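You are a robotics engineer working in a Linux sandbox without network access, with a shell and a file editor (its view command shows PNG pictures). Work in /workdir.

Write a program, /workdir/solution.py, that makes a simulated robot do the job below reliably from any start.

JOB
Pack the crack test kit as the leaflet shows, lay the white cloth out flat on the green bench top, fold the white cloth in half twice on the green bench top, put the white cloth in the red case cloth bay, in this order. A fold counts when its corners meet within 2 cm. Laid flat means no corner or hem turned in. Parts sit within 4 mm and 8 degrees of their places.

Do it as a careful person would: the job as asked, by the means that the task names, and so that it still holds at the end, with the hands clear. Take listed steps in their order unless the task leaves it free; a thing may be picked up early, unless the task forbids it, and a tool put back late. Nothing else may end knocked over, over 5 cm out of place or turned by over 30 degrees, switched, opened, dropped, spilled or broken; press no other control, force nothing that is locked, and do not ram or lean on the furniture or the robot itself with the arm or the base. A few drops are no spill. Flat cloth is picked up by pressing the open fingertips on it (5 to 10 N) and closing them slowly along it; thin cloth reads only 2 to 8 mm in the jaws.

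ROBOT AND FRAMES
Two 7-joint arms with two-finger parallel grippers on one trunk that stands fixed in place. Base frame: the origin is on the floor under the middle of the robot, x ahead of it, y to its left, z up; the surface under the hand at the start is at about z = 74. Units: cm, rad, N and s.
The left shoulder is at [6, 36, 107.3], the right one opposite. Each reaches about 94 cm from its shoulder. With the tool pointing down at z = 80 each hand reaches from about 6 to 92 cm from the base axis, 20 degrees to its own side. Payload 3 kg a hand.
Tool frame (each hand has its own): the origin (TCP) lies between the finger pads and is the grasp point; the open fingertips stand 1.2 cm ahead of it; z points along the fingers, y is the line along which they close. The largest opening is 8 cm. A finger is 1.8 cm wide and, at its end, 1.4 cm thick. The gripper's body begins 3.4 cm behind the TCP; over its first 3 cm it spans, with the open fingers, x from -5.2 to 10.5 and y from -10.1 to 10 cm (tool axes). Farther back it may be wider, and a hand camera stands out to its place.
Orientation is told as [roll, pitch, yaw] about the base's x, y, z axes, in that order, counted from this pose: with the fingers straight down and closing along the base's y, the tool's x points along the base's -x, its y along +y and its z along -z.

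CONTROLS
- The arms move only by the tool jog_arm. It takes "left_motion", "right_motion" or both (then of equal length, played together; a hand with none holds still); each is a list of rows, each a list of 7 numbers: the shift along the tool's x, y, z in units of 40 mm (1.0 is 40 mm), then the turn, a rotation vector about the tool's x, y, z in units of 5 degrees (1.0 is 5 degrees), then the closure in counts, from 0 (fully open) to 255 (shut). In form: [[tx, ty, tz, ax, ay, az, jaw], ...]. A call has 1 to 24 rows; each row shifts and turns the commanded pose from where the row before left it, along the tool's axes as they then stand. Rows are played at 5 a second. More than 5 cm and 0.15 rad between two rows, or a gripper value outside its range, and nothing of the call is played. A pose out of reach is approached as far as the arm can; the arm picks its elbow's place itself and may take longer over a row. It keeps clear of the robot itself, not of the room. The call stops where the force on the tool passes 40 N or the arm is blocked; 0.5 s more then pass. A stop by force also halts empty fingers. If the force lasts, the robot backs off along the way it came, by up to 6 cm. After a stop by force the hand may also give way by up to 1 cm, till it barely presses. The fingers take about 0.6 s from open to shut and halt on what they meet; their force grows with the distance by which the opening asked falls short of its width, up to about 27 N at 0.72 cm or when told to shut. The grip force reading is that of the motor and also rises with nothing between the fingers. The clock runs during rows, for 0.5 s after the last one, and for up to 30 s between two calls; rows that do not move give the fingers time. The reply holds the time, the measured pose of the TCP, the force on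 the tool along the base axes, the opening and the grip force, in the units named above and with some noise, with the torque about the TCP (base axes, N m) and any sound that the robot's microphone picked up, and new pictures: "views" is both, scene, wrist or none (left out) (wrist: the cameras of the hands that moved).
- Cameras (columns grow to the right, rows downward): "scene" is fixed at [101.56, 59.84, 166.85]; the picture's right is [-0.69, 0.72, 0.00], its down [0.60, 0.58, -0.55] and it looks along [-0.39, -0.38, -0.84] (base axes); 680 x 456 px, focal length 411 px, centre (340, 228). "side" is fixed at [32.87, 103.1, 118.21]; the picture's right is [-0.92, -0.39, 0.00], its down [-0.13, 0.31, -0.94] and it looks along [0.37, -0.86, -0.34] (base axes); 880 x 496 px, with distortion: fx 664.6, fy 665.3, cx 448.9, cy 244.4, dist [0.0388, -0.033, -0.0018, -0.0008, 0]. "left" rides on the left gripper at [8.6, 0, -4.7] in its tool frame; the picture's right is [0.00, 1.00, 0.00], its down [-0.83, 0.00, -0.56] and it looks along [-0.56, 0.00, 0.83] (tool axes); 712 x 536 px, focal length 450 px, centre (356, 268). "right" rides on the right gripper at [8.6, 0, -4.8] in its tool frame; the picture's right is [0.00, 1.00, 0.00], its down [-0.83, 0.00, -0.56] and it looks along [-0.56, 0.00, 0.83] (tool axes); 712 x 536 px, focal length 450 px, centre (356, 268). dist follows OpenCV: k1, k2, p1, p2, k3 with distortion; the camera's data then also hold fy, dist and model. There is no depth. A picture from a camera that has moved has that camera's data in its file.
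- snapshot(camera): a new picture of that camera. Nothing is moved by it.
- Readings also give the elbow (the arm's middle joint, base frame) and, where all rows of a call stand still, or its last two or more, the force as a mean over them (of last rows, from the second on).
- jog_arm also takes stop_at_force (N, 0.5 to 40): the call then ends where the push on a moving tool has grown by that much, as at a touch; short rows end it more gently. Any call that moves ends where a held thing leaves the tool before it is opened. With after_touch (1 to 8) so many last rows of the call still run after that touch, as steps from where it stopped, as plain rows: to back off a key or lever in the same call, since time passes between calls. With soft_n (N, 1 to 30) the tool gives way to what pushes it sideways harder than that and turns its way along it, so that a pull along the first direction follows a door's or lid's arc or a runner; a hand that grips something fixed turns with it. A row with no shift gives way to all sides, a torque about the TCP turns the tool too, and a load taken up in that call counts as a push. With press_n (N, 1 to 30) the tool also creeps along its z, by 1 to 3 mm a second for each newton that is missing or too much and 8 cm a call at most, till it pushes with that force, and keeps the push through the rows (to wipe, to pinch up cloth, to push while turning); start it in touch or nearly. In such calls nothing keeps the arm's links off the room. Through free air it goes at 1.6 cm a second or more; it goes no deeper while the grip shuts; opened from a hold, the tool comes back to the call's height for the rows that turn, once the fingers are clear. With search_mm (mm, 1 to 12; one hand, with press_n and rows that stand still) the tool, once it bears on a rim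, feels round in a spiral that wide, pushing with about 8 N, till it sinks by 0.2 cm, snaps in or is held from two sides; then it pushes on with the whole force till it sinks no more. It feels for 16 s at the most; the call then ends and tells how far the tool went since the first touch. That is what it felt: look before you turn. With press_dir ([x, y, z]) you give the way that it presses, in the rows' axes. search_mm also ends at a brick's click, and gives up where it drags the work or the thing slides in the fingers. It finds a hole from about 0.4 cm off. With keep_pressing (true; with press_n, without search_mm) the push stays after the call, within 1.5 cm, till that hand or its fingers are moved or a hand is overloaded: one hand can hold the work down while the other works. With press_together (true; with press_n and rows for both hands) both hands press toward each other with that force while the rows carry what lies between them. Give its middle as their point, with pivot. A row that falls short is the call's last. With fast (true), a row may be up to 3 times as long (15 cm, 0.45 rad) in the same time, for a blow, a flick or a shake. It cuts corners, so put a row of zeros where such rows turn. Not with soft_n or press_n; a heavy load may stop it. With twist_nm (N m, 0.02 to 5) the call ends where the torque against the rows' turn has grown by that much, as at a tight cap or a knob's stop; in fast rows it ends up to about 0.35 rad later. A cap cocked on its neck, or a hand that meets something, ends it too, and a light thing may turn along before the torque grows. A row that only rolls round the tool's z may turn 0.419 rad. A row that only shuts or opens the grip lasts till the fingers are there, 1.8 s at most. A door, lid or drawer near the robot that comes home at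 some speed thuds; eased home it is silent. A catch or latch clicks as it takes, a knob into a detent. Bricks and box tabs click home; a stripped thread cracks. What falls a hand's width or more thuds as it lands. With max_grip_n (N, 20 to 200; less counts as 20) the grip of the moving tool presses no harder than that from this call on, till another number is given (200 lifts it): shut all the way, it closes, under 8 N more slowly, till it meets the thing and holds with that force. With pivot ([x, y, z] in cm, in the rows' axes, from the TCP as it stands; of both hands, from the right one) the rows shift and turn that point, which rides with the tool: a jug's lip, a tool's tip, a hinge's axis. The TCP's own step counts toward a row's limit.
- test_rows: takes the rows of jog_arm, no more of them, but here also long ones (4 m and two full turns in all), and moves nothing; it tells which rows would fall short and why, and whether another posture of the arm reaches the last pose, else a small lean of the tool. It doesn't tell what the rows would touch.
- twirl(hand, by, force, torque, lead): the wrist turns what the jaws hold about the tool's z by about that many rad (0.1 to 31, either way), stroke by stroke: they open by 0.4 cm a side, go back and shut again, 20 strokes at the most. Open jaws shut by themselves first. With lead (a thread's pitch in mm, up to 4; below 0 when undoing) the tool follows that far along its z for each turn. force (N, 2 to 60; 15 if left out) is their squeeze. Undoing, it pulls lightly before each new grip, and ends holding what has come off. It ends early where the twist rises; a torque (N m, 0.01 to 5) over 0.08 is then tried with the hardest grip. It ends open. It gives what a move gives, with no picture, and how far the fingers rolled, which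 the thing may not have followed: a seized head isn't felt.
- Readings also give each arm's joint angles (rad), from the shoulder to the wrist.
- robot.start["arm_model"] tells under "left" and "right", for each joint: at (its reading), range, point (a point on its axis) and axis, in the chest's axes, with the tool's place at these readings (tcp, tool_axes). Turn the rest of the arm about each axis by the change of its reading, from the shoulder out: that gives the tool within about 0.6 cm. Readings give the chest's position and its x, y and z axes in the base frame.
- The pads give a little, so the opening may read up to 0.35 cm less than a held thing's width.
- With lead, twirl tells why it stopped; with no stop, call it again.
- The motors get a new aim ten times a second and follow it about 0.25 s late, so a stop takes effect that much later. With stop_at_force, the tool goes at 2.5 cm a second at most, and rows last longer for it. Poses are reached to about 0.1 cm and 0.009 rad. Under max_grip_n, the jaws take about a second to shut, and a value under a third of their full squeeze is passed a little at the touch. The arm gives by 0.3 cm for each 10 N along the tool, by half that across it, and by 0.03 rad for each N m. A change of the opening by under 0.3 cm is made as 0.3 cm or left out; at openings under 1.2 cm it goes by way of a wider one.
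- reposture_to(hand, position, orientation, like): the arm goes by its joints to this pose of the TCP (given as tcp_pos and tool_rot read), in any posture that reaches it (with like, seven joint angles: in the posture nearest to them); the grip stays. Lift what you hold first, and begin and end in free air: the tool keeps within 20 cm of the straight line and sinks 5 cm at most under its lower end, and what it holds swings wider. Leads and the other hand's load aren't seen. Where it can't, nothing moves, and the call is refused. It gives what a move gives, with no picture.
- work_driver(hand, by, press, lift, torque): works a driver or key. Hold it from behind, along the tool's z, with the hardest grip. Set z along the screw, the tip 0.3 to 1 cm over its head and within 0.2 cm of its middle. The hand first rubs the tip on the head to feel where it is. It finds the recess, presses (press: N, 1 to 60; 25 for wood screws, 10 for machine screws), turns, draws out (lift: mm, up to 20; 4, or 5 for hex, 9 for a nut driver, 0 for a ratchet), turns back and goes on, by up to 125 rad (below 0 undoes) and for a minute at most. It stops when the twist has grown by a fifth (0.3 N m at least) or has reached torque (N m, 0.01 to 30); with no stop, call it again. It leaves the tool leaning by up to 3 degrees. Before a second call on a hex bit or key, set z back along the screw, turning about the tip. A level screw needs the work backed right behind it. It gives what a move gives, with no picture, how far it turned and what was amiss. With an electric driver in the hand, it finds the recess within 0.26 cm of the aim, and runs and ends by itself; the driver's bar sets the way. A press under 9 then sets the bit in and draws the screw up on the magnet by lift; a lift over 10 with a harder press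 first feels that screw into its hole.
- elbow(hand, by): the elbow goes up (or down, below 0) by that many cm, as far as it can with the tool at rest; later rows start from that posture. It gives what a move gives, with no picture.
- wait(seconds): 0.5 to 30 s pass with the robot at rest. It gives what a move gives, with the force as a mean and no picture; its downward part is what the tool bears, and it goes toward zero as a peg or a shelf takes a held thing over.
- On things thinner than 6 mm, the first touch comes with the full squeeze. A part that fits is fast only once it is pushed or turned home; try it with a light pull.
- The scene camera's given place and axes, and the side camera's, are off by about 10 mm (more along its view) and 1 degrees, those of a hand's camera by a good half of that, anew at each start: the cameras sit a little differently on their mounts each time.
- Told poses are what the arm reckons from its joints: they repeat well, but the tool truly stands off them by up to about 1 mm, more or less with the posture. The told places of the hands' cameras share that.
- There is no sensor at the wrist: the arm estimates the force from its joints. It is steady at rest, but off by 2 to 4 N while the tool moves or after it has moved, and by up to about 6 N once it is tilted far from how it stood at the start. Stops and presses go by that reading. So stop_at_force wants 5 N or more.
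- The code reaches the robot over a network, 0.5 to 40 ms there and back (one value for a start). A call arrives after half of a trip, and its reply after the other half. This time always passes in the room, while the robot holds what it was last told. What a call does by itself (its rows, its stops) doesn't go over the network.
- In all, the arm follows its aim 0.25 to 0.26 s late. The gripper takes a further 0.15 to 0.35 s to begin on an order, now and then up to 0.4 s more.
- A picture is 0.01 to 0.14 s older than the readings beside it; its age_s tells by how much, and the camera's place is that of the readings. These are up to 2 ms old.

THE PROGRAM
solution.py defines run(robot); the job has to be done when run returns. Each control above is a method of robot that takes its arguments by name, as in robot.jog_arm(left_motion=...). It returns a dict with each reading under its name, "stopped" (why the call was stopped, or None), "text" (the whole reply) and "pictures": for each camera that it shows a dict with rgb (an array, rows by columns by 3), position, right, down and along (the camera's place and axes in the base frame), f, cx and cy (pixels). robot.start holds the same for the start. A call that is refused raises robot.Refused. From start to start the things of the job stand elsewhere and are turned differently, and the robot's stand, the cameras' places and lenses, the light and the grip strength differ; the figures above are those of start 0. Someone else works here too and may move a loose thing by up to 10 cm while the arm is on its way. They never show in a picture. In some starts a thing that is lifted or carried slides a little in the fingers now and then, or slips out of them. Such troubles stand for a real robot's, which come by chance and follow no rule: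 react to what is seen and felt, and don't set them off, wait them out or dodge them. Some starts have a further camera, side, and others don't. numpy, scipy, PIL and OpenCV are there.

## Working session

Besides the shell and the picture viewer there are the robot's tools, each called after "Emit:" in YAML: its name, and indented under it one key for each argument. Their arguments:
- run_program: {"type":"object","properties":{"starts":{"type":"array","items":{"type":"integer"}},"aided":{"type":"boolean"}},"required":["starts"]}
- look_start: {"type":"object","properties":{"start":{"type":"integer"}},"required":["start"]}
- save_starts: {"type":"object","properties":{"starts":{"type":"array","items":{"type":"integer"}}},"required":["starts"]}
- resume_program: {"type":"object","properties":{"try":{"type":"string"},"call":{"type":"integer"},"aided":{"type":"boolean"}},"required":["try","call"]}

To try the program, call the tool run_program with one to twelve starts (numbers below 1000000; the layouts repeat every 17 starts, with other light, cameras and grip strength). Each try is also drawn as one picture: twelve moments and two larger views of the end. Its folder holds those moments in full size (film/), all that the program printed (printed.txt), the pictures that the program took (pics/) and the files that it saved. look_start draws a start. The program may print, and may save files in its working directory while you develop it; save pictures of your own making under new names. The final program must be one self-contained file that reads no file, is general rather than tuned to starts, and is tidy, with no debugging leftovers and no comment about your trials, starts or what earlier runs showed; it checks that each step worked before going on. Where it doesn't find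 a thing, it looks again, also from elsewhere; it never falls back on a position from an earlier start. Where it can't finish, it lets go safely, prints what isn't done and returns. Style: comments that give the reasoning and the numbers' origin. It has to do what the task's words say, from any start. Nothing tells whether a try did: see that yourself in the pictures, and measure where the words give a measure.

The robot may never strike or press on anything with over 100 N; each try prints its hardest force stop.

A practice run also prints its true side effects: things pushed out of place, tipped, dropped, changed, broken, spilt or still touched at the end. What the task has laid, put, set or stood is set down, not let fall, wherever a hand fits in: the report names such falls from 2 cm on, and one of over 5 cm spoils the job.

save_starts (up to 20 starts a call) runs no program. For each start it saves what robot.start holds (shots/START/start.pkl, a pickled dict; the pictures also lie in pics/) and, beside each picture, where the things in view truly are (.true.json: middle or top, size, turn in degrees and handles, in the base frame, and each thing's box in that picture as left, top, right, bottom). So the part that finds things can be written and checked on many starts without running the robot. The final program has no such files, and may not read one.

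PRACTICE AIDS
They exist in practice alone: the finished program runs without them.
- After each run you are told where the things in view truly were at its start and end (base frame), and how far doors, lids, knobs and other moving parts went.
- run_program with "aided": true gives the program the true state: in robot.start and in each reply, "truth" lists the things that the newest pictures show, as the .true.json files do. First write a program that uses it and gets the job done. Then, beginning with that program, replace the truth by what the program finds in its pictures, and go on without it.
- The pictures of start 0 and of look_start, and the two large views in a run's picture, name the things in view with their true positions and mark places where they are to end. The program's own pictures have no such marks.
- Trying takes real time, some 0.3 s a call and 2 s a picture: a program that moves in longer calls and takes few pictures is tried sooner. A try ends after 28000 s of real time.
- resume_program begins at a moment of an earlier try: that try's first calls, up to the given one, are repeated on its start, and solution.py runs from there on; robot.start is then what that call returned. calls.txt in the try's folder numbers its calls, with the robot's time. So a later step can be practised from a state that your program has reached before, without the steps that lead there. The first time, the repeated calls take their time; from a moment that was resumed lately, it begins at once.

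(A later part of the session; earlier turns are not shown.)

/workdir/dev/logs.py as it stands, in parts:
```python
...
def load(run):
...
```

```bash
cd /workdir; cat dev/t1.py dev/t_log.py dev/x_util.py
```

```text
trace('calibrate', 'search_part', 'plan_transfer', 'find_in_fingers+', 'take', 'lower_into', 'transfer', 'is_there', 'find_again', 'Case.fitted', 'plan_lift', 'pinch', 'is_flat', 'Sheet.misfit', 'laying_place', 'slide+',
      'pinch_middle_line', 'pinch_end', 'folding_place', 'Sheet.edge', 'Sheet.stripe', 'turn_brush+', 'drop_over_bench')
VAR = {}
def note(*a): LOG.note(*a)
def corners_now():
    t = LOG.T.get('white cloth') or {}; return t, np.array(t.get('own_corners', np.zeros((4, 3))))
def cl(tag, line=True):
    t, c = corners_now()
    d = lambda i, j: np.linalg.norm(c[i, :2] - c[j, :2])
    m = {'flat': t.get('lies_open'), 'seen': t.get('lies_open'), 'strip': '%.1f/%.1f' % (d(0, 3), d(1, 2))}.get(tag, '%.1f' % max(d(i, j) for i in range(4) for j in range(4)))
    LOG.note('CLOTH', tag, m, c.tolist(), t.get('lies_open'), t.get('top_z'))
    if line: LOG.line += ' %s %s' % (tag, m)
def note_cloth(tag): cl(tag, False)
def peek(w, tag, hands=('right',)):
    for h in hands: LOG.snapshot(camera=h)
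    cl(tag, False)
def choose(robot):
    import random
    r = random.Random(int(robot.start['pictures']['left']['rgb'].astype(np.int64).sum()))
    VAR.update({'back': [r.choice([0, 0, 1.0, 1.0, 2.0])] + [1.5] * 20, 'off': r.choice([0.5, 2.5]), 'over': r.choice([0.5, 1.3])})
    LOG.note('VAR', VAR); LOG.line = 'b%.0f o%.1f f%.1f' % (VAR['back'][0], VAR['over'], VAR['off'])
def after(name, f):
    g = globals()[name]
    def h(*a, **k):
        try: r = g(*a, **k)
        except (Mishap, Unfinished) as e: LOG.note('RAISED', name, e); LOG.line += ' !' + name; raise
        f(r, *a); return r
    globals()[name] = h
def mark(t): LOG.line += t
after('pack', lambda r, w: (LOG.note('mounts', w.cameras['left'].mount, w.cameras['right'].mount), mark(' packed %d' % LOG.t)))
after('spread', lambda *a: mark(' S')); after('smooth', lambda *a: mark('m'))
after('lay_flat', lambda *a: cl('flat'))
after('fold_to_strip', lambda s, *a: (cl('strip'), s.misfit(0, 18.5, 37)))
after('fold_to_square', lambda s, *a: (cl('square'), s.misfit(0, 18.5, 18.5)))
after('put_in_bay', lambda s, *a: (cl('bay'), s.misfit(1.57, 18.5, 18.5)))
real_run = run
@logged
def run(robot):
    LOG.cap = 720; choose(robot); real_run(robot); mark(' t%d' % LOG.t)


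import pickle, traceback
class Logged:
    """dev only: logs every call; truth goes to the log and is hidden from the program"""
    def __init__(s, robot):
        s._r = robot; s.start = robot.start; s.Refused = robot.Refused; s.log = []; s.notes = []; s.T = {}; s.t = 0; s.cap = 1e9; s.line = ''; s.add('start', {}, robot.start)
    def add(s, name, k, r):
        e = {a: b for a, b in r.items() if a != 'pictures'}
        e['pictures'] = {c: {a: b for a, b in p.items() if a != 'rgb'} for c, p in (r.get('pictures') or {}).items()}
        s.log.append((name, k, e)); s.t = r.get('t', s.t)
        for t in r.get('truth') or []: s.T[t['name']] = t
        if r.get('stopped'): s.note('STOP', r['stopped'][:200])
    def note(s, *a):
        with np.printoptions(precision=2, suppress=True, linewidth=200):
            s.notes.append('[%d %.0fs] ' % (len(s.log) - 1, s.t) + ' '.join('%.2f' % v if isinstance(v, float) else str(v) for v in a))
    def __getattr__(s, name):
        def f(**k):
            if s.t > s.cap: raise RuntimeError('cap')
            r = getattr(s._r, name)(**k); s.add(name, k, r); return r
        return f
    def save(s):
        pickle.dump(s.log, open('log.pkl', 'wb')); open('notes.txt', 'w').write('\n'.join(s.notes) + '\n')

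LOG = None
def short(v):
    if isinstance(v, Part): return '%s%s%s' % (v.kind.name, np.round(v.foot, 2).tolist(), ('y%.2f' % v.yaw if v.kind.half_length else '') + ('' if v.axes[2, 2] > .999 else ' up%s' % np.round(v.axes[:, 2], 2).tolist()))
    if isinstance(v, Pose): return 'P%s y%.2f t%.2f r%.2f g%.1f' % (np.round(v.p, 1).tolist(), v.yaw, v.tilt, v.roll, v.gap)
    if isinstance(v, Case): return 'case%s %.3f' % (np.round(v.middle, 2).tolist(), v.yaw)
    if isinstance(v, Kind): return v.name
    if isinstance(v, (float, np.floating)): return '%.2f' % v
    if isinstance(v, np.ndarray): return str(np.round(v, 2).tolist()) if v.size <= 12 else 'arr'
    if isinstance(v, (tuple, list)): return '(' + ' '.join(short(a) for a in v[:6]) + ')'
    if isinstance(v, dict): return '{' + ' '.join('%s:%s' % (a, short(b)) for a, b in v.items()) + '}'
    if isinstance(v, (str, bool, int, np.bool_, np.integer)) or v is None: return str(v)
    return getattr(v, 'brief', '-')

def traced(f, name, args=False):
    def g(*a, **k):
        r = f(*a, **k); LOG.note(name, short([x for x in a if short(x) != '-']) if args else '', '->', short(r)); return r
    return g

def trace(*names):
    for n in names:
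        args = n.endswith('+'); n = n.rstrip('+')
        if '.' in n:
            c, m = n.split('.'); setattr(globals()[c], m, traced(getattr(globals()[c], m), n, args))
        else: globals()[n] = traced(globals()[n], n, args)

def logged(go):
    def run(robot):
        global LOG
        LOG = Logged(robot)
        try: go(LOG)
        except Exception: LOG.note(traceback.format_exc()); LOG.line += ' ' + traceback.format_exc().strip().split('\n')[-1][:90]
        finally: LOG.save(); print(LOG.line)
    return run

np.set_printoptions(precision=1, suppress=True, linewidth=200)
def truth(A, cam=None):
    if cam: LOG.snapshot(camera=cam)
    return np.array(LOG.T['white cloth']['own_corners'])
def say(A, tag, cam=None):
    c = truth(A, cam); t = LOG.T['white cloth']
    print(len(LOG.log) - 1, tag, 'w', A.width('left'), A.width('right'), 'g', round(A.reply['left_grip_force']), round(A.reply['right_grip_force']), ' '.join(x + str(v) for x, v in zip('ABCD', c)), t['lies_open'], t['top_z'], (A.reply['stopped'] or '')[:90]); return c
def bare(robot, cx, cy):
    w = Workplace(robot); w.case = Case(np.array([cx, cy]), 0.0); w.near_edge = cx - 21.3; w.unknown = []
    w.pockets = dict(zip(('white can', 'red can', 'blue can'), Case.CAN_POCKETS), **Case.SMALL_POCKETS)
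    w.parts = {k.name: w.home(k) for k in KINDS}
    w.leaflet = [Column(w.case.xy((30, 4)), BENCH_Z + 26.5, (10.0, 22.0))]
    return w
def touch(w, poses, force):
    A = w.arms
    for h in reversed(HANDS):
        if h in poses and np.linalg.norm(A.aim[h].p[:2] - poses[h].p[:2]) > 6: w.travel(h, poses[h].at_height(HOVER_Z))
    A.play({h: [q.at_height(TOUCH_Z + 2.6)] for h, q in poses.items()})
    A.play({h: [q.at_height(TOUCH_Z + 0.6)] for h, q in poses.items()}, step=0.7)
    A.play({h: [A.aim[h]] * 13 for h in poses}, press_n=force)
def shut(w, hands, force, to=0.0):
    A = w.arms
    for _ in range(3):
        g0 = max(A.aim[h].gap for h in hands); gaps = list(np.arange(g0 - 0.5, max(to, 1.2) + 0.2, -1.0)) + [to] * (2 if to == 0 else 1)
        s = A.play({h: [A.aim[h].but(gap=min(g, A.aim[h].gap)) for g in gaps] for h in hands}, press_n=force)
        if not s or '40 N' in s: return s
        for h in hands: A.aim[h] = A.aim[h].but(gap=A.width(h))
def unpinch(w, poses):
    A = w.arms
    A.play({h: [q.at_height(TOUCH_Z + .2).but(gap=0.0)] for h, q in poses.items()}, step=0.7)
    A.play({h: [A.aim[h].but(gap=s * q.gap) for s in (0, 0, 0, 0, 0, 0.5, 1)] for h, q in poses.items()}, press_n=7)
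    A.play({h: [A.aim[h].at_height(79)] for h in poses})
def drag(w, hand, pose, shift, turn):
    A = w.arms; w.park(OTHER[hand]); touch(w, {hand: pose}, 6); s = A.aim[hand]
    A.move(hand, s.but(p=s.p + at(shift, 0), yaw=s.yaw + turn), step=1.0, turn=0.1, press_n=6); withdraw(w, [hand])
def align_strip(w, to):
    """A,B on top; A,D near. Turns the strip along x, crease on the left"""
    A = w.arms; c = truth(A, 'right')[:, :2]; u = unit(c[1] + c[2] - c[0] - c[3]); mid = c.mean(0) + 9.25 * left_of(u); a = bearing_of(u)
    drag(w, 'right', Pose(at(mid, TOUCH_Z), a + math.pi / 2), to - mid, -a)
    w.look_at('right', to, 44, 0.0); return say(A, 'aligned', 'right')
def end_poses(c, far, d, gap, lean=0.0, z=TOUCH_Z, ins=(1.7, 1.7)):
    c = c[:, :2]; u = unit(c[1] + c[2] - c[0] - c[3]); v = left_of(u); way = 1 if far else -1
    pair = c[[1, 2]] if far else c[[0, 3]]
    end = pair.mean(0); mid = end + (18.5 - ins[0] + ins[1]) / 2 * v - way * d * u
    return {h: q.but(gap=gap) for h, q in facing(mid, z, 18.5 - sum(ins), bearing_of(u), -way * lean).items()}, mid, bearing_of(u)
```

```bash
cd /workdir && ls runs | grep -E '^0(3[0-9]|4[7-9]|5[0-6])' | tr '\n' ' '; echo; for d in runs/047_* runs/054_* runs/055_*; do echo "$d: $(grep -h 'CLOTH \(strip\|square\|bay\)' $d/notes.txt | cut -c1-170 | tr '\n' '|' | sed 's/|/\n      /g')"; done 2>/dev/null | cut -c1-200 | head -120
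```

```text
030_start2 031_start2 032_start2 033_start2 034_start2 035_start2 036_start2 037_start2 038_start2 039_start2 047_start34 047_start35 047_start37 047_start38 047_start39 047_start42 047_start44 047_start45 047_start46 047_start48 047_start49 047_start50 048_start2 049_start2 050_start2 051_start2 052_start2 053_start2 054_start51 054_start52 054_start53 054_start54 054_start55 054_start56 054_start59 054_start61 054_start62 054_start65 054_start66 054_start67 055_start68 055_start69 055_start70 055_start71 055_start73 055_start76 055_start78 055_start79 055_start81 055_start82 055_start83 055_start84 056_start100 056_start101 056_start85 056_start86 056_start87 056_start88 056_start90 056_start93 056_start95 056_start96 056_start98 056_start99 
runs/047_start34: [219 459s] CLOTH strip 1.7/1.2 [[42.2, -3.1, 74.1], [65.4, -32.4, 74.5], [66.3, -33.2, 74.1], [41.9, -4.8, 74.1]] 0.53 75.90
      [240 510s] CLOTH square 2.1 [[45.9, -9.9, 74.4], [47.3, -9.6, 74.1], [45.9, -10.2, 74.1], [45.3, -10.1, 74.1]] 0.25 76.60
      [265 558s] CLOTH bay 2.3 [[64.2, 29.8, 75.5], [62.3, 29.2, 74.5], [63.4, 27.9, 74.8], [63.3, 27.7, 74.9]] 0.27 77.10
      
runs/047_start35: [191 366s] CLOTH strip 0.2/0.4 [[37.5, -13.2, 74.2], [60.5, -42.5, 74.4], [60.9, -42.6, 74.1], [37.5, -13.4, 74.1]] 0.51 76.00
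      [213 414s] CLOTH square 2.0 [[42.1, -21.7, 74.2], [42.8, -21.1, 74.1], [41.4, -20.5, 74.1], [41.1, -20.1, 74.1]] 0.27 76.60
      [238 462s] CLOTH bay 2.7 [[60.0, 19.2, 74.7], [58.6, 18.9, 74.5], [58.0, 17.7, 74.8], [57.8, 17.6, 75.5]] 0.27 77.20
      
runs/047_start37: [183 369s] CLOTH strip 0.9/0.7 [[31.8, -17.8, 74.1], [55.4, -47.1, 74.3], [56.1, -47.3, 74.1], [32.3, -18.5, 74.1]] 0.51 76.70
      [208 419s] CLOTH square 4.7 [[36.6, -26.0, 74.1], [38.4, -23.5, 74.1], [36.9, -21.3, 74.1], [35.6, -24.5, 74.1]] 0.27 77.40
      
runs/047_start38: [301 611s] CLOTH strip 3.3/0.3 [[35.0, -11.0, 74.1], [61.3, -37.8, 74.7], [61.1, -37.6, 74.1], [37.1, -8.4, 74.1]] 0.52 75.50
      
runs/047_start39: [216 422s] CLOTH strip 3.7/1.1 [[36.4, -5.6, 74.2], [61.6, -33.9, 74.2], [60.9, -33.0, 74.1], [38.5, -2.5, 74.1]] 0.51 75.60
      [243 483s] CLOTH square 16.3 [[42.8, -14.0, 74.3], [40.8, -9.8, 74.1], [35.9, -0.6, 74.5], [36.7, 1.1, 76.0]] 0.32 76.80
      
runs/047_start42: [184 362s] CLOTH strip 2.7/1.1 [[46.8, -6.4, 74.1], [72.7, -33.4, 74.2], [71.9, -32.6, 74.1], [47.8, -3.9, 74.1]] 0.51 75.50
      [205 413s] CLOTH square 16.5 [[53.1, -13.6, 74.1], [50.7, -11.5, 74.1], [47.1, -2.1, 74.1], [45.1, 0.8, 74.1]] 0.31 76.90
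      
runs/047_start44: 
runs/047_start45: [207 398s] CLOTH strip 1.0/1.3 [[41.5, -17.4, 74.1], [64.5, -47.3, 74.1], [65.8, -47.4, 74.1], [42.1, -18.2, 74.1]] 0.51 76.30
      [249 482s] CLOTH square 7.6 [[44.3, -26.5, 74.1], [51.2, -29.8, 74.1], [47.4, -27.7, 74.1], [45.0, -26.2, 74.1]] 0.29 76.20
      
runs/047_start46: 
runs/047_start48: [188 361s] CLOTH strip 1.0/0.3 [[27.3, -5.1, 74.3], [52.1, -33.3, 74.3], [51.8, -33.2, 74.1], [28.0, -4.4, 74.1]] 0.50 77.20
      [211 410s] CLOTH square 15.0 [[30.4, -12.1, 74.1], [38.4, -7.6, 74.1], [27.1, 1.7, 74.9], [25.5, 0.1, 74.1]] 0.29 77.00
      
runs/047_start49: 
runs/047_start50: 
runs/054_start51: [211 418s] CLOTH strip 1.5/1.4 [[50.2, 9.9, 74.1], [49.5, -27.7, 74.3], [50.2, -28.9, 74.1], [50.2, 8.4, 74.2]] 0.52 75.40
      
runs/054_start52: 
runs/054_start53: [188 356s] CLOTH strip 1.4/1.1 [[45.6, 4.1, 74.1], [44.9, -33.2, 74.3], [45.1, -34.3, 74.1], [44.5, 3.2, 74.1]] 0.53 75.60
      [217 428s] CLOTH square 14.8 [[44.8, -26.1, 74.1], [46.6, -25.8, 76.1], [56.5, -17.0, 74.5], [45.8, -26.9, 74.1]] 0.27 77.40
      [247 492s] CLOTH bay 4.6 [[59.2, 23.6, 74.7], [59.5, 26.5, 75.8], [60.4, 27.8, 75.0], [59.5, 23.3, 74.5]] 0.27 78.20
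      
runs/054_start54: [224 431s] CLOTH strip 0.9/0.9 [[40.5, -5.7, 74.1], [39.5, -43.1, 74.3], [39.8, -44.0, 74.1], [40.0, -6.5, 74.3]] 0.53 75.60
      [255 508s] CLOTH square 21.2 [[41.5, -46.2, 74.2], [41.6, -44.6, 76.8], [52.4, -28.0, 75.3], [42.3, -46.3, 74.2]] 0.27 78.00
      [305 610s] CLOTH bay 22.0 [[54.8, 14.7, 74.6], [53.8, 15.3, 76.8], [42.7, 33.1, 76.3], [54.9, 14.8, 74.5]] 0.25 78.90
      
runs/054_start55: 
runs/054_start56: [182 346s] CLOTH strip 1.3/1.0 [[45.8, 9.5, 74.1], [44.6, -27.8, 74.3], [45.1, -28.7, 74.2], [44.7, 8.9, 74.1]] 0.53 75.60
      [213 433s] CLOTH square 24.3 [[41.4, -18.6, 74.2], [40.7, -17.4, 75.6], [60.8, -4.3, 75.4], [41.0, -18.4, 74.1]] 0.26 77.70
      
runs/054_start59: 
runs/054_start61: [190 354s] CLOTH strip 3.4/2.4 [[42.4, -0.1, 74.1], [39.9, -37.6, 74.3], [40.9, -39.8, 74.1], [39.8, -2.3, 74.2]] 0.52 75.60
      [221 427s] CLOTH square 19.3 [[43.4, -27.8, 74.1], [45.6, -28.0, 75.3], [56.4, -13.6, 76.0], [45.7, -29.6, 74.1]] 0.26 77.40
      [250 492s] CLOTH bay 4.2 [[52.7, 18.8, 74.6], [53.5, 20.8, 75.9], [50.3, 20.2, 75.0], [54.4, 19.5, 74.5]] 0.26 78.00
      
runs/054_start62: 
runs/054_start65: 
runs/054_start66: 
runs/054_start67: [183 339s] CLOTH strip 1.1/0.9 [[50.2, 4.3, 74.2], [49.4, -33.3, 74.3], [49.7, -34.1, 74.1], [49.5, 3.5, 74.3]] 0.53 75.60
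      
runs/055_start68: 
runs/055_start69: 
runs/055_start70: 
runs/055_start71: 
runs/055_start73: 
runs/055_start76: [271 525s] CLOTH strip 37.0/37.2 [[53.0, -29.8, 74.2], [53.0, -28.7, 74.1], [52.7, 8.5, 74.1], [53.0, 7.2, 74.3]] 0.51 75.50
      [326 646s] CLOTH square 11.1 [[44.2, -11.6, 74.1], [43.7, -10.3, 74.4], [54.8, -11.1, 76.5], [53.8, -11.2, 75.1]] 0.26 77.70
      
runs/055_start78: 
runs/055_start79: [244 454s] CLOTH strip 1.1/1.0 [[51.2, -5.0, 74.5], [49.7, -42.4, 74.5], [50.1, -43.3, 74.1], [50.2, -5.4, 74.2]] 0.52 75.60
      
runs/055_start81: [311 607s] CLOTH strip 37.2/36.7 [[40.0, -43.9, 74.1], [39.5, -41.9, 74.1], [40.2, -5.2, 74.1], [40.0, -6.7, 74.4]] 0.52 75.70
      
runs/055_start82: [180 323s] CLOTH strip 1.4/1.2 [[35.9, 9.0, 74.1], [34.8, -28.1, 74.3], [35.2, -29.2, 74.1], [34.8, 8.2, 74.1]] 0.52 75.50
      
runs/055_start83: 
runs/055_start84: 
```

```bash
cd /workdir && python3 - <<'E'
import pickle
L=pickle.load(open('runs/056_start90/log.pkl','rb'))
for n,k,e in L[::-1]:
    t=[x for x in (e.get('truth') or []) if x['name']=='white cloth']
    if t: print(t[0]); break
E
sed -n '/def fold_to_square/,/into the bay/p' /tmp/m8_055.py; sed -n '/def pinch_end/,/^def fold_to_square/p' /tmp/m8_055.py; cat runs/052_start2/printed.txt | cut -c1-220
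```

```text
{'name': 'white cloth', 'centre': [50.6, 39.7, 74.9], 'corners': [[41.4, 48.0, 74.5], [41.9, 28.1, 75.1], [60.4, 27.6, 76.0], [59.4, 48.9, 74.8]], 'top_z': 78.6, 'own_corners': [[60.4, 27.6, 76.0], [56.0, 33.5, 74.5], [55.4, 32.3, 74.6], [58.8, 27.3, 76.8]], 'lies_open': 0.31}
def fold_to_square(w, sheet):
    """The strip is turned to point away from the robot, and its far end is brought over to the near one.
    Returns the square as seen, the second crease on the far side and the first on the left."""
    arms, (place, wanted), angle = w.arms, folding_place(w), -math.pi / 2
    plans = iter(VAR["end"])
    for _ in range(7):
        corners, angle = sheet.quad(angle)
        middle = corners.mean(0)
        if abs(angle - wanted) > 0.12 or np.linalg.norm(corners[1] - place) > 3 or folding_margin(w, corners[1], angle) < min(0.3, folding_margin(w, place, wanted) - 0.7):
            goal = place + turn_z(wanted)[:2, :2] @ (CLOTH_SIDE / 2, np.linalg.norm(corners[0] + corners[3] - corners[1] - corners[2]) / 4)
            slide(w, sheet, "right", Pose(at(middle, TOUCH_Z), angle + math.pi / 2), goal - middle, wanted - angle)
            middle, angle = goal, wanted
        else:
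            way, outer, inner, force = plan = next(plans)
            note("plan", plan)
            if pinch_end(w, sheet, angle, *plan):
                break
        sheet = see_cloth(w, near=middle, distance=44)
    else:
        raise Mishap("the second fold was not pinched")
    gap = inner - outer - 1.4
    if way < 0:
        length, y = CLOTH_SIDE - inner, w.case.middle[1] - 51
        edge, low = np.array([w.near_edge, y]), BENCH_Z + FINGERTIP
        carry(w, [over_strip(corners[1], angle, 8, low + 14)] + [over_strip(edge, 0.0, x, low + z) for x, z in ((-3.2, length + 2.5), (-3.2, length - 3.5))], 2.2)
        peek(w, "hanging")
        corner = np.array([max(w.near_edge + 3.5, 40.0), y])
        carry(w, [over_strip(edge, 0.0, x, low + z) for x, z in ((10, length - 5), (20, 14))] + [over_strip(corner, 0.0, length - 5, low + 7.5)], 1.8)
        peek(w, "laid")
        carry(w, [over_strip(corner, 0.0, x, low + z) for x, z in ((19, 9), (inner + 4, 7.5))], 1.5)
        corner, angle = see_near_end(w, corner, 0.0)
        corner = corner + 0.3 * left_of(heading(angle))
        if outer > 0:
            carry(w, [over_strip(corner, angle, inner - 0.7 + back, z, lean) for back, z, lean in ((-1.0, 79.4, -0.45), (0.2, 77.2, -0.45))], 0.8)
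            peek(w, "landed")
            carry(w, [over_strip(corner, angle, inner - 0.7, 76.4)], 0.8)
            unpinch(w, opened(over_strip(corner, angle, inner - 0.7, TOUCH_Z + 0.3), gap + 0.6), dict.fromkeys(HANDS, at(-(gap / 2 + 0.3) * heading(angle), 0)))
        else:
            carry(w, [over_strip(corner, angle, inner - 0.7 + back, z, -0.5) for back, z in ((1.5, 80.5), (1.2, 78.6))], 0.8)
            peek(w, "landed")
            arms.play(paths([opened(over_strip(corner, angle, inner + 0.5, 78.6, -0.5), opening) for opening in (1.5, 3.0, 5.0)]))
            peek(w, "opened")
            arms.play(paths([opened(over_strip(corner, angle, inner - 1, 78.0, -0.2), 8.0)]), step=0.8)
            peek(w, "wide")
            withdraw(w, HANDS)
    else:
        # Pinching and lifting draw the strip on, so the near end is looked for anew from above it.
        corner = corners[1] + (gap / 2 + 0.5) * heading(angle)
        carry(w, [over_strip(corner, angle, ahead, z) for ahead, z in ((33.4 - inner, 83), (22, 86), (15, 85), (8.5, 82))], 1.8)
        corner, angle = see_near_end(w, corner, angle)
        # The upper corners are laid 0.3 cm inward, since the way into the bay draws the top layer outward.
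def pinch_end(w, sheet, angle, way, outer, inner, force):
    """Pinches both layers of the strip's far (way 1) or near (-1) end, the pads so far from that end.
    Returns whether both hands hold it."""
    out, right, depth = way * heading(angle), -left_of(heading(angle)), (inner + outer) / 2
    corner = sheet.quad(angle)[0][2 if way > 0 else 1]
    poses = opened(over_strip(corner, angle, -way * depth, TOUCH_Z), inner - outer - 1.4)
    seen = hover(w, sheet, poses)
    if not seen:
        return False
    sideways = seen["right"].edge(corner - depth * out, right)
    for hand, pose in poses.items():
        poses[hand] = pose.moved(at(seen[hand].edge(pose.p[:2] + depth * out + (hand == "left") * right, out) * out + sideways * right, 0))
    note_cloth("before")
    return not pinch(w, poses, force) and both_layers(w, poses, way)


def see_near_end(w, corner, angle):
    """The near right corner and the heading of the strip that lies under the hands, as their cameras see it."""
    ahead, left = heading(angle), left_of(heading(angle))
    seen = {hand: close_up(w, w.look(hand), corner + across * left) for hand, across in zip(HANDS, (14, 2))}
    ends = {hand: -seen[hand].edge(corner + across * left, -ahead) for hand, across in zip(HANDS, (14, 2))}
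    corner = corner + ends["right"] * ahead
    corner = corner - seen["right"].edge(corner + 1.5 * ahead, -left) * left
    note("near end", corner, angle, ends); note_cloth("near end")
    return corner, angle + np.clip((ends["right"] - ends["left"]) / 12, -0.05, 0.05)


def fold_to_square(w, sheet):
5 open w 2.64 2.62 g 0 0 A[ 42.3 -19.   74.3] B[ 49.8 -18.8  77.1] C[ 50.  -18.9  76.5] D[ 41.7 -18.6  74.1] 0.25 78.2 
9 down w 8.0 7.98 g 0 0 A[ 42.3 -19.2  74.3] B[ 43.9 -19.   77.6] C[ 47.9 -18.9  77. ] D[ 41.7 -18.8  74.1] 0.26 78.8 
12 wipe w 8.0 7.98 g 0 0 A[ 42.2 -19.1  74.2] B[ 42.2 -19.9  74.4] C[ 46.7 -18.7  77.8] D[ 41.6 -18.8  74.1] 0.26 78.2 
15 wipe w 8.0 7.98 g 0 0 A[ 42.2 -19.1  74.2] B[ 42.2 -19.9  74.3] C[ 43.  -19.7  75.7] D[ 41.6 -18.8  74.1] 0.26 77.2 
18 wipe w 8.0 7.98 g 0 0 A[ 42.2 -19.1  74.2] B[ 42.2 -19.9  74.3] C[ 43.  -19.7  75.7] D[ 41.6 -18.8  74.1] 0.26 77.2 
25 done w 8.0 7.98 g 0 0 A[ 42.2 -19.1  74.2] B[ 42.2 -19.9  74.3] C[ 43.  -19.7  75.7] D[ 41.6 -18.8  74.1] 0.26 77.2 
```

```bash
cd /workdir && cat dev/m1_motion.py dev/m2_room.py
```

```text
import math
from dataclasses import dataclass, replace

import cv2
import numpy as np
from scipy import ndimage
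from scipy.optimize import least_squares
from scipy.spatial.transform import Rotation

BENCH_Z = 74.0
HANDS = ("left", "right")
OTHER = {"left": "right", "right": "left"}
SHOULDER = {"left": np.array([6.0, 36.0, 107.3]), "right": np.array([6.0, -36.0, 107.3])}
TOOL_DOWN = np.diag([-1.0, 1.0, -1.0])
UP = np.array([0.0, 0.0, 1.0])
FINGERTIP = 1.2
FELL_SHORT = "the arm fell short"


class Unfinished(Exception):
    """A step cannot be completed."""


def unit(v):
    v = np.asarray(v, float)
    return v / np.maximum(np.linalg.norm(v, axis=-1, keepdims=True), 1e-9)


def heading(angle):
    return np.array([math.cos(angle), math.sin(angle)])


def wrap(angle, period=2 * math.pi):
    return (angle + period / 2) % period - period / 2


def at(xy, z):
    return np.array([xy[0], xy[1], z], float)


def turn_z(angle):
    c, s = math.cos(angle), math.sin(angle)
    return np.array([[c, -s, 0.0], [s, c, 0.0], [0.0, 0.0, 1.0]])


@dataclass(frozen=True)
class Pose:
    """A tool pose: place of the TCP, heading, forward tilt of the fingers, sideways roll, opening."""
    p: np.ndarray
    yaw: float = 0.0
    tilt: float = 0.0
    roll: float = 0.0
    gap: float = 8.0

    @property
    def axes(self):
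        angles = np.stack(np.broadcast_arrays(self.roll, -self.tilt, self.yaw), -1)
        return Rotation.from_euler("xyz", angles).as_matrix() @ TOOL_DOWN

    def but(self, **changes):
        return replace(self, **changes)

    def moved(self, by):
        return replace(self, p=self.p + by)

    def at_height(self, z):
        return replace(self, p=at(self.p, z))

    def toward(self, other, share):
        return Pose(*(a + (b - a) * share for a, b in zip(
            (self.p, self.yaw, self.tilt, self.roll, self.gap),
            (other.p, other.yaw, other.tilt, other.roll, other.gap))))


class Arms:
    def __init__(self, robot):
        self.robot = robot
        self.reply = robot.start
        self.aim = {}
        for hand in HANDS:
            self.aim[hand] = Pose(np.zeros(3))
            gap = 0.0 if self.reply[hand + "_grip_force"] > 5 else min(8.0, self.width(hand) + 0.02)
            self.aim[hand] = self.measured(hand).but(gap=gap)

    def width(self, hand):
        return self.reply[hand + "_width"]

    def force(self, hand):
        return np.array(self.reply.get(hand + "_mean force", self.reply[hand + "_wrist_force"]), float)

    def measured(self, hand):
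        roll, pitch, yaw = self.reply[hand + "_tool_rot"]
        aim = self.aim[hand]
        return Pose(np.array(self.reply[hand + "_tcp_pos"], float), aim.yaw + wrap(yaw - aim.yaw), -pitch, roll, aim.gap)

    def _steps(self, paths, step, turn):
        now = {hand: self.aim[hand] for hand in paths}
        steps = []
        for goals in zip(*paths.values()):
            goals = dict(zip(paths, goals))
            count = 1
            for hand, goal in goals.items():
                a = now[hand]
                angle = math.hypot(abs(goal.yaw - a.yaw) + abs(goal.roll - a.roll), goal.tilt - a.tilt)
                count = max(count, math.ceil(np.linalg.norm(goal.p - a.p) / step - 1e-6), math.ceil(angle / turn))
            steps += [{hand: now[hand].toward(goals[hand], i / count) for hand in goals} for i in range(1, count + 1)]
            now = goals
        return steps

    def _rows(self, hand, steps):
        rows, before = [], self.aim[hand]
        for poses in steps:
            pose, axes = poses[hand], before.axes
            turn = Rotation.from_matrix(axes.T @ pose.axes).as_rotvec(degrees=True)
            closure = min(255.0, max(0.0, 255 * (1 - pose.gap / 8)))
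            rows.append([float(v) for v in (*(axes.T @ (pose.p - before.p) / 4), *(turn / 5), closure)])
            before = pose
        return rows

    def _follow(self, hand, now):
        """Where the arm fell short or crept, later rows count from where it is. Errors under 0.25 cm
        and 0.013 rad are only the joints' friction, and the command itself is still the aim."""
        aim = self.aim[hand]
        if np.linalg.norm(aim.p - now.p) > 0.25:
            aim = aim.but(p=now.p)
        if Rotation.from_matrix(aim.axes.T @ now.axes).magnitude() > 0.013:
            aim = now.but(p=aim.p)
        self.aim[hand] = aim

    def play(self, paths, step=4.0, turn=0.13, **options):
        """Moves the hands through their lists of poses, in step. Returns why it stopped, or None."""
        steps = self._steps(paths, step, turn)
        for first in range(0, len(steps), 24):
            chunk = steps[first:first + 24]
            lines = {hand: [self.aim[hand]] + [poses[hand] for poses in chunk] for hand in paths}
            self.reply = self.robot.jog_arm(**{hand + "_motion": self._rows(hand, chunk) for hand in paths}, **options)
            stopped = self.reply["stopped"]
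            if "press_n" not in options and any(np.linalg.norm(self.measured(hand).p - line[-1].p) > 2.0 for hand, line in lines.items()):
                stopped = stopped or FELL_SHORT
            for hand, line in lines.items():
                self.aim[hand] = line[-1]
                now = self.measured(hand)
                if stopped:
                    fine = [a.toward(b, s) for a, b in zip(line, line[1:]) for s in np.linspace(0, 1, 11)]
                    self.aim[hand] = min(fine, key=lambda q: np.linalg.norm(q.p - now.p) + 5 * abs(q.yaw - now.yaw) + 5 * abs(q.tilt - now.tilt))
                self._follow(hand, now)
            if stopped:
                return stopped
        return None

    def would_reach(self, paths):
        steps = self._steps(paths, 400.0, 10.0)
        return "fall short" not in self.robot.test_rows(**{hand + "_motion": self._rows(hand, steps) for hand in paths})["text"]

    def twist(self, hand):
        """How far the upper arm has rolled from elbow up, or the forearm beyond the 0.7 rad that sideways leans need.
        The arm lets both drift to keep other joints off their ends."""
        joints = self.reply[hand + "_joint angles"]
        return max(abs(joints[2]), abs(joints[4]) - 0.7)

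    def reposture(self, hand, pose, like):
        try:
            self.reply = self.robot.reposture_to(hand=hand, position=pose.p.tolist(), orientation=[pose.roll, -pose.tilt, pose.yaw], like=like)
        except self.robot.Refused:
            return
        self.aim[hand] = pose.but(gap=self.aim[hand].gap)
        self._follow(hand, self.measured(hand))

    def move(self, hand, *poses, **options):
        return self.play({hand: list(poses)}, **options)

    def set_gap(self, hand, gap, **options):
        self.aim[hand] = self.aim[hand].but(gap=gap)
        return self.move(hand, self.aim[hand], **options)


# ---------------------------------------------------------------- reach and clearance

@dataclass(frozen=True)
class Column:
    """An obstacle that stands on the bench: a box with rounded corners, up to the height top."""
    middle: np.ndarray
    top: float
    half: tuple = (0.0, 0.0)
    radius: float = 0.0
    yaw: float = 0.0

    def distance(self, points):
        local = np.abs((points[..., :2] - self.middle) @ turn_z(self.yaw)[:2, :2]) - self.half
        beside = np.linalg.norm(np.maximum(local, 0), axis=-1) + np.minimum(local.max(-1), 0) - self.radius
        above = points[..., 2] - self.top
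        return np.hypot(np.maximum(beside, 0), np.maximum(above, 0)) + np.minimum(np.maximum(beside, above), 0)


def lattice(*axes):
    return np.stack(np.meshgrid(*axes, indexing="ij"), -1).reshape(-1, len(axes))


# The rigid part of the hand in the tool frame: body, connector, camera with its bracket.
HAND_POINTS = np.vstack([lattice([-1.7, 1.7], np.linspace(-10.3, 10.3, 11), [-3.4]),
                         lattice([-2.4, 2.4], np.linspace(-10.3, 10.3, 11), [-5.5, -9.5]),
                         lattice([-3.2, 3.2], np.linspace(-10.0, 10.0, 7), [-13.0]),
                         lattice([-5.2, -3.6], [-1.5, 0.0, 1.5], [-4.0, -6.3, -8.6]),
                         lattice([7.4, 9.2, 11.1], [-2.1, 0.0, 2.1], [-4.7, -6.7, -8.8]),
                         lattice([4.8], [-2.0, 2.0], [-7.0])])


def finger_points(gap):
    section = np.array([[0.0, 1.2], [1.4, 1.2], [1.4, -0.3], [2.0, -1.5], [2.6, -2.7]])
    return np.array([[x, side * (gap / 2 + y), z] for x in (-0.9, 0.9) for side in (-1, 1) for y, z in section])


def dot(a, b):
    return (a * b).sum(-1)


class Postures:
    """How an arm stands, elbow up, for each of a list of tool poses (link lengths from arm_model)."""

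    def __init__(self, hand, poses):
        p, yaw, tilt, roll = (np.array(v) for v in zip(*((q.p, q.yaw, q.tilt, q.roll) for q in poses)))
        self.p, self.axes, self.gap = p, Pose(p, yaw, tilt, roll).axes, max(q.gap for q in poses)
        fingers = self.axes[..., 2]
        flange = p - 20.7 * fingers
        wrist = flange + 8.8 * unit(SHOULDER[hand] - flange)
        for _ in range(3):
            span = np.linalg.norm(wrist - SHOULDER[hand], axis=-1)
            line = unit(wrist - SHOULDER[hand])
            left = unit(np.cross(UP, line))
            # Upper arm (32.7) and forearm (39.3) form a triangle; the forearm's axis is 0.21 rad steeper.
            drop = np.arccos(np.clip((39.3 ** 2 + span ** 2 - 32.7 ** 2) / (78.6 * span), -1, 1))[:, None] + 0.21
            forearm = np.cos(drop) * line - np.sin(drop) * np.cross(line, left)
            hinge = np.cross(forearm, fingers)
            # The wrist's hinge is square to forearm and fingers. It stays level when they are in line.
            level = np.abs(dot(fingers, left)) < 0.15
            across = unit(np.where(level[:, None], left - dot(left, fingers)[:, None] * fingers, hinge))
            wrist = flange - 8.8 * np.cross(fingers, across)
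        twist = yaw + wrap(np.arctan2(-dot(across, self.axes[..., 0]), dot(across, self.axes[..., 1])) - yaw)
        twist *= 1 if hand == "left" else -1
        bend = np.arctan2(dot(hinge, across), dot(forearm, fingers))
        # Margins in cm (a rad counts 10): elbow stretched or folded, the last joint's ends, wrist bent
        # too far either way, and a hinge that stands on end.
        self.elbow_spare = np.minimum(71.3 - span, span - 27.0)
        self.spare = np.min([self.elbow_spare, 10 * (1.9 - twist), 10 * (twist + 3.45), 10 * (2.25 - bend),
                             10 * (bend - np.where(level, -0.3, 0.3)), 10 * dot(across, left) - 2], axis=0)
        # Balls that cover the wrist, its housing (13 cm to the arm's left) and the forearm.
        back, side, self.radii = np.array([(0, 0, 5.6), (0, 4, 5.3), (0, 8.5, 5.0), (7, 8, 4.2), (14, 7, 4.0),
                                           (20, 3, 5.5), (27, 0, 6.0)]).T
        self.balls = wrist[:, None] - back[:, None] * forearm[:, None] + side[:, None] * across[:, None]

    def clearance(self, columns, load=None):
        """The least distance of the arm, and of a load's points (tool frame), from the obstacles.
        These are solid down to the bench, so a clear pose can also be reached straight from above."""
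        local = np.vstack([HAND_POINTS, finger_points(self.gap)] + ([] if load is None else [load]))
        points = np.concatenate([self.p[:, None] + local @ self.axes.transpose(0, 2, 1), self.balls], 1)
        radii = np.r_[np.zeros(len(local)), self.radii]
        over_bench = points[:, :len(HAND_POINTS), 2].min(1) - BENCH_Z
        return np.min([over_bench] + [(column.distance(points) - radii).min(1) for column in columns], axis=0)


def between(a, b):
    count = math.ceil(max(np.linalg.norm(b.p - a.p) / 2.0, abs(b.yaw - a.yaw) / 0.2, abs(b.tilt - a.tilt) / 0.2, 1))
    return [a.toward(b, i / count) for i in range(count + 1)]


def route(hand, start, goal, columns, load=None, margin=1.5):
    """Up, across and down: the lowest way that clears everything by the margin."""
    options = []
    for z in np.arange(min(start.p[2], goal.p[2]), max(start.p[2], goal.p[2], 120.0) + 1, 1.5):
        ends = [q.at_height(max(z, q.p[2])) for q in (start, goal)]
        options.append((Postures(hand, between(*ends)).clearance(columns, load).min(), ends))
        if options[-1][0] >= margin:
            break
    return max(options, key=lambda option: option[0])[1] + [goal]


CAMERA_PLACE = np.array([8.6, 0.0, -4.75])
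CAMERA_AXIS = np.array([-0.556, 0.0, 0.831])
CAMERA_SLANT = 0.59


def looking(hand, xy, distance, yaw):
    """The pose from which the hand's camera sees xy in its middle, as steeply as the arm allows."""
    poses = [Pose(np.zeros(3), yaw, slant - CAMERA_SLANT) for slant in sorted(np.arange(-0.4, 0.91, 0.05), key=abs)]
    poses = [q.but(p=at(xy, BENCH_Z) - q.axes @ (CAMERA_PLACE + distance * CAMERA_AXIS)) for q in poses]
    return poses[np.argmax(np.minimum(Postures(hand, poses).spare, 1.0))]
```

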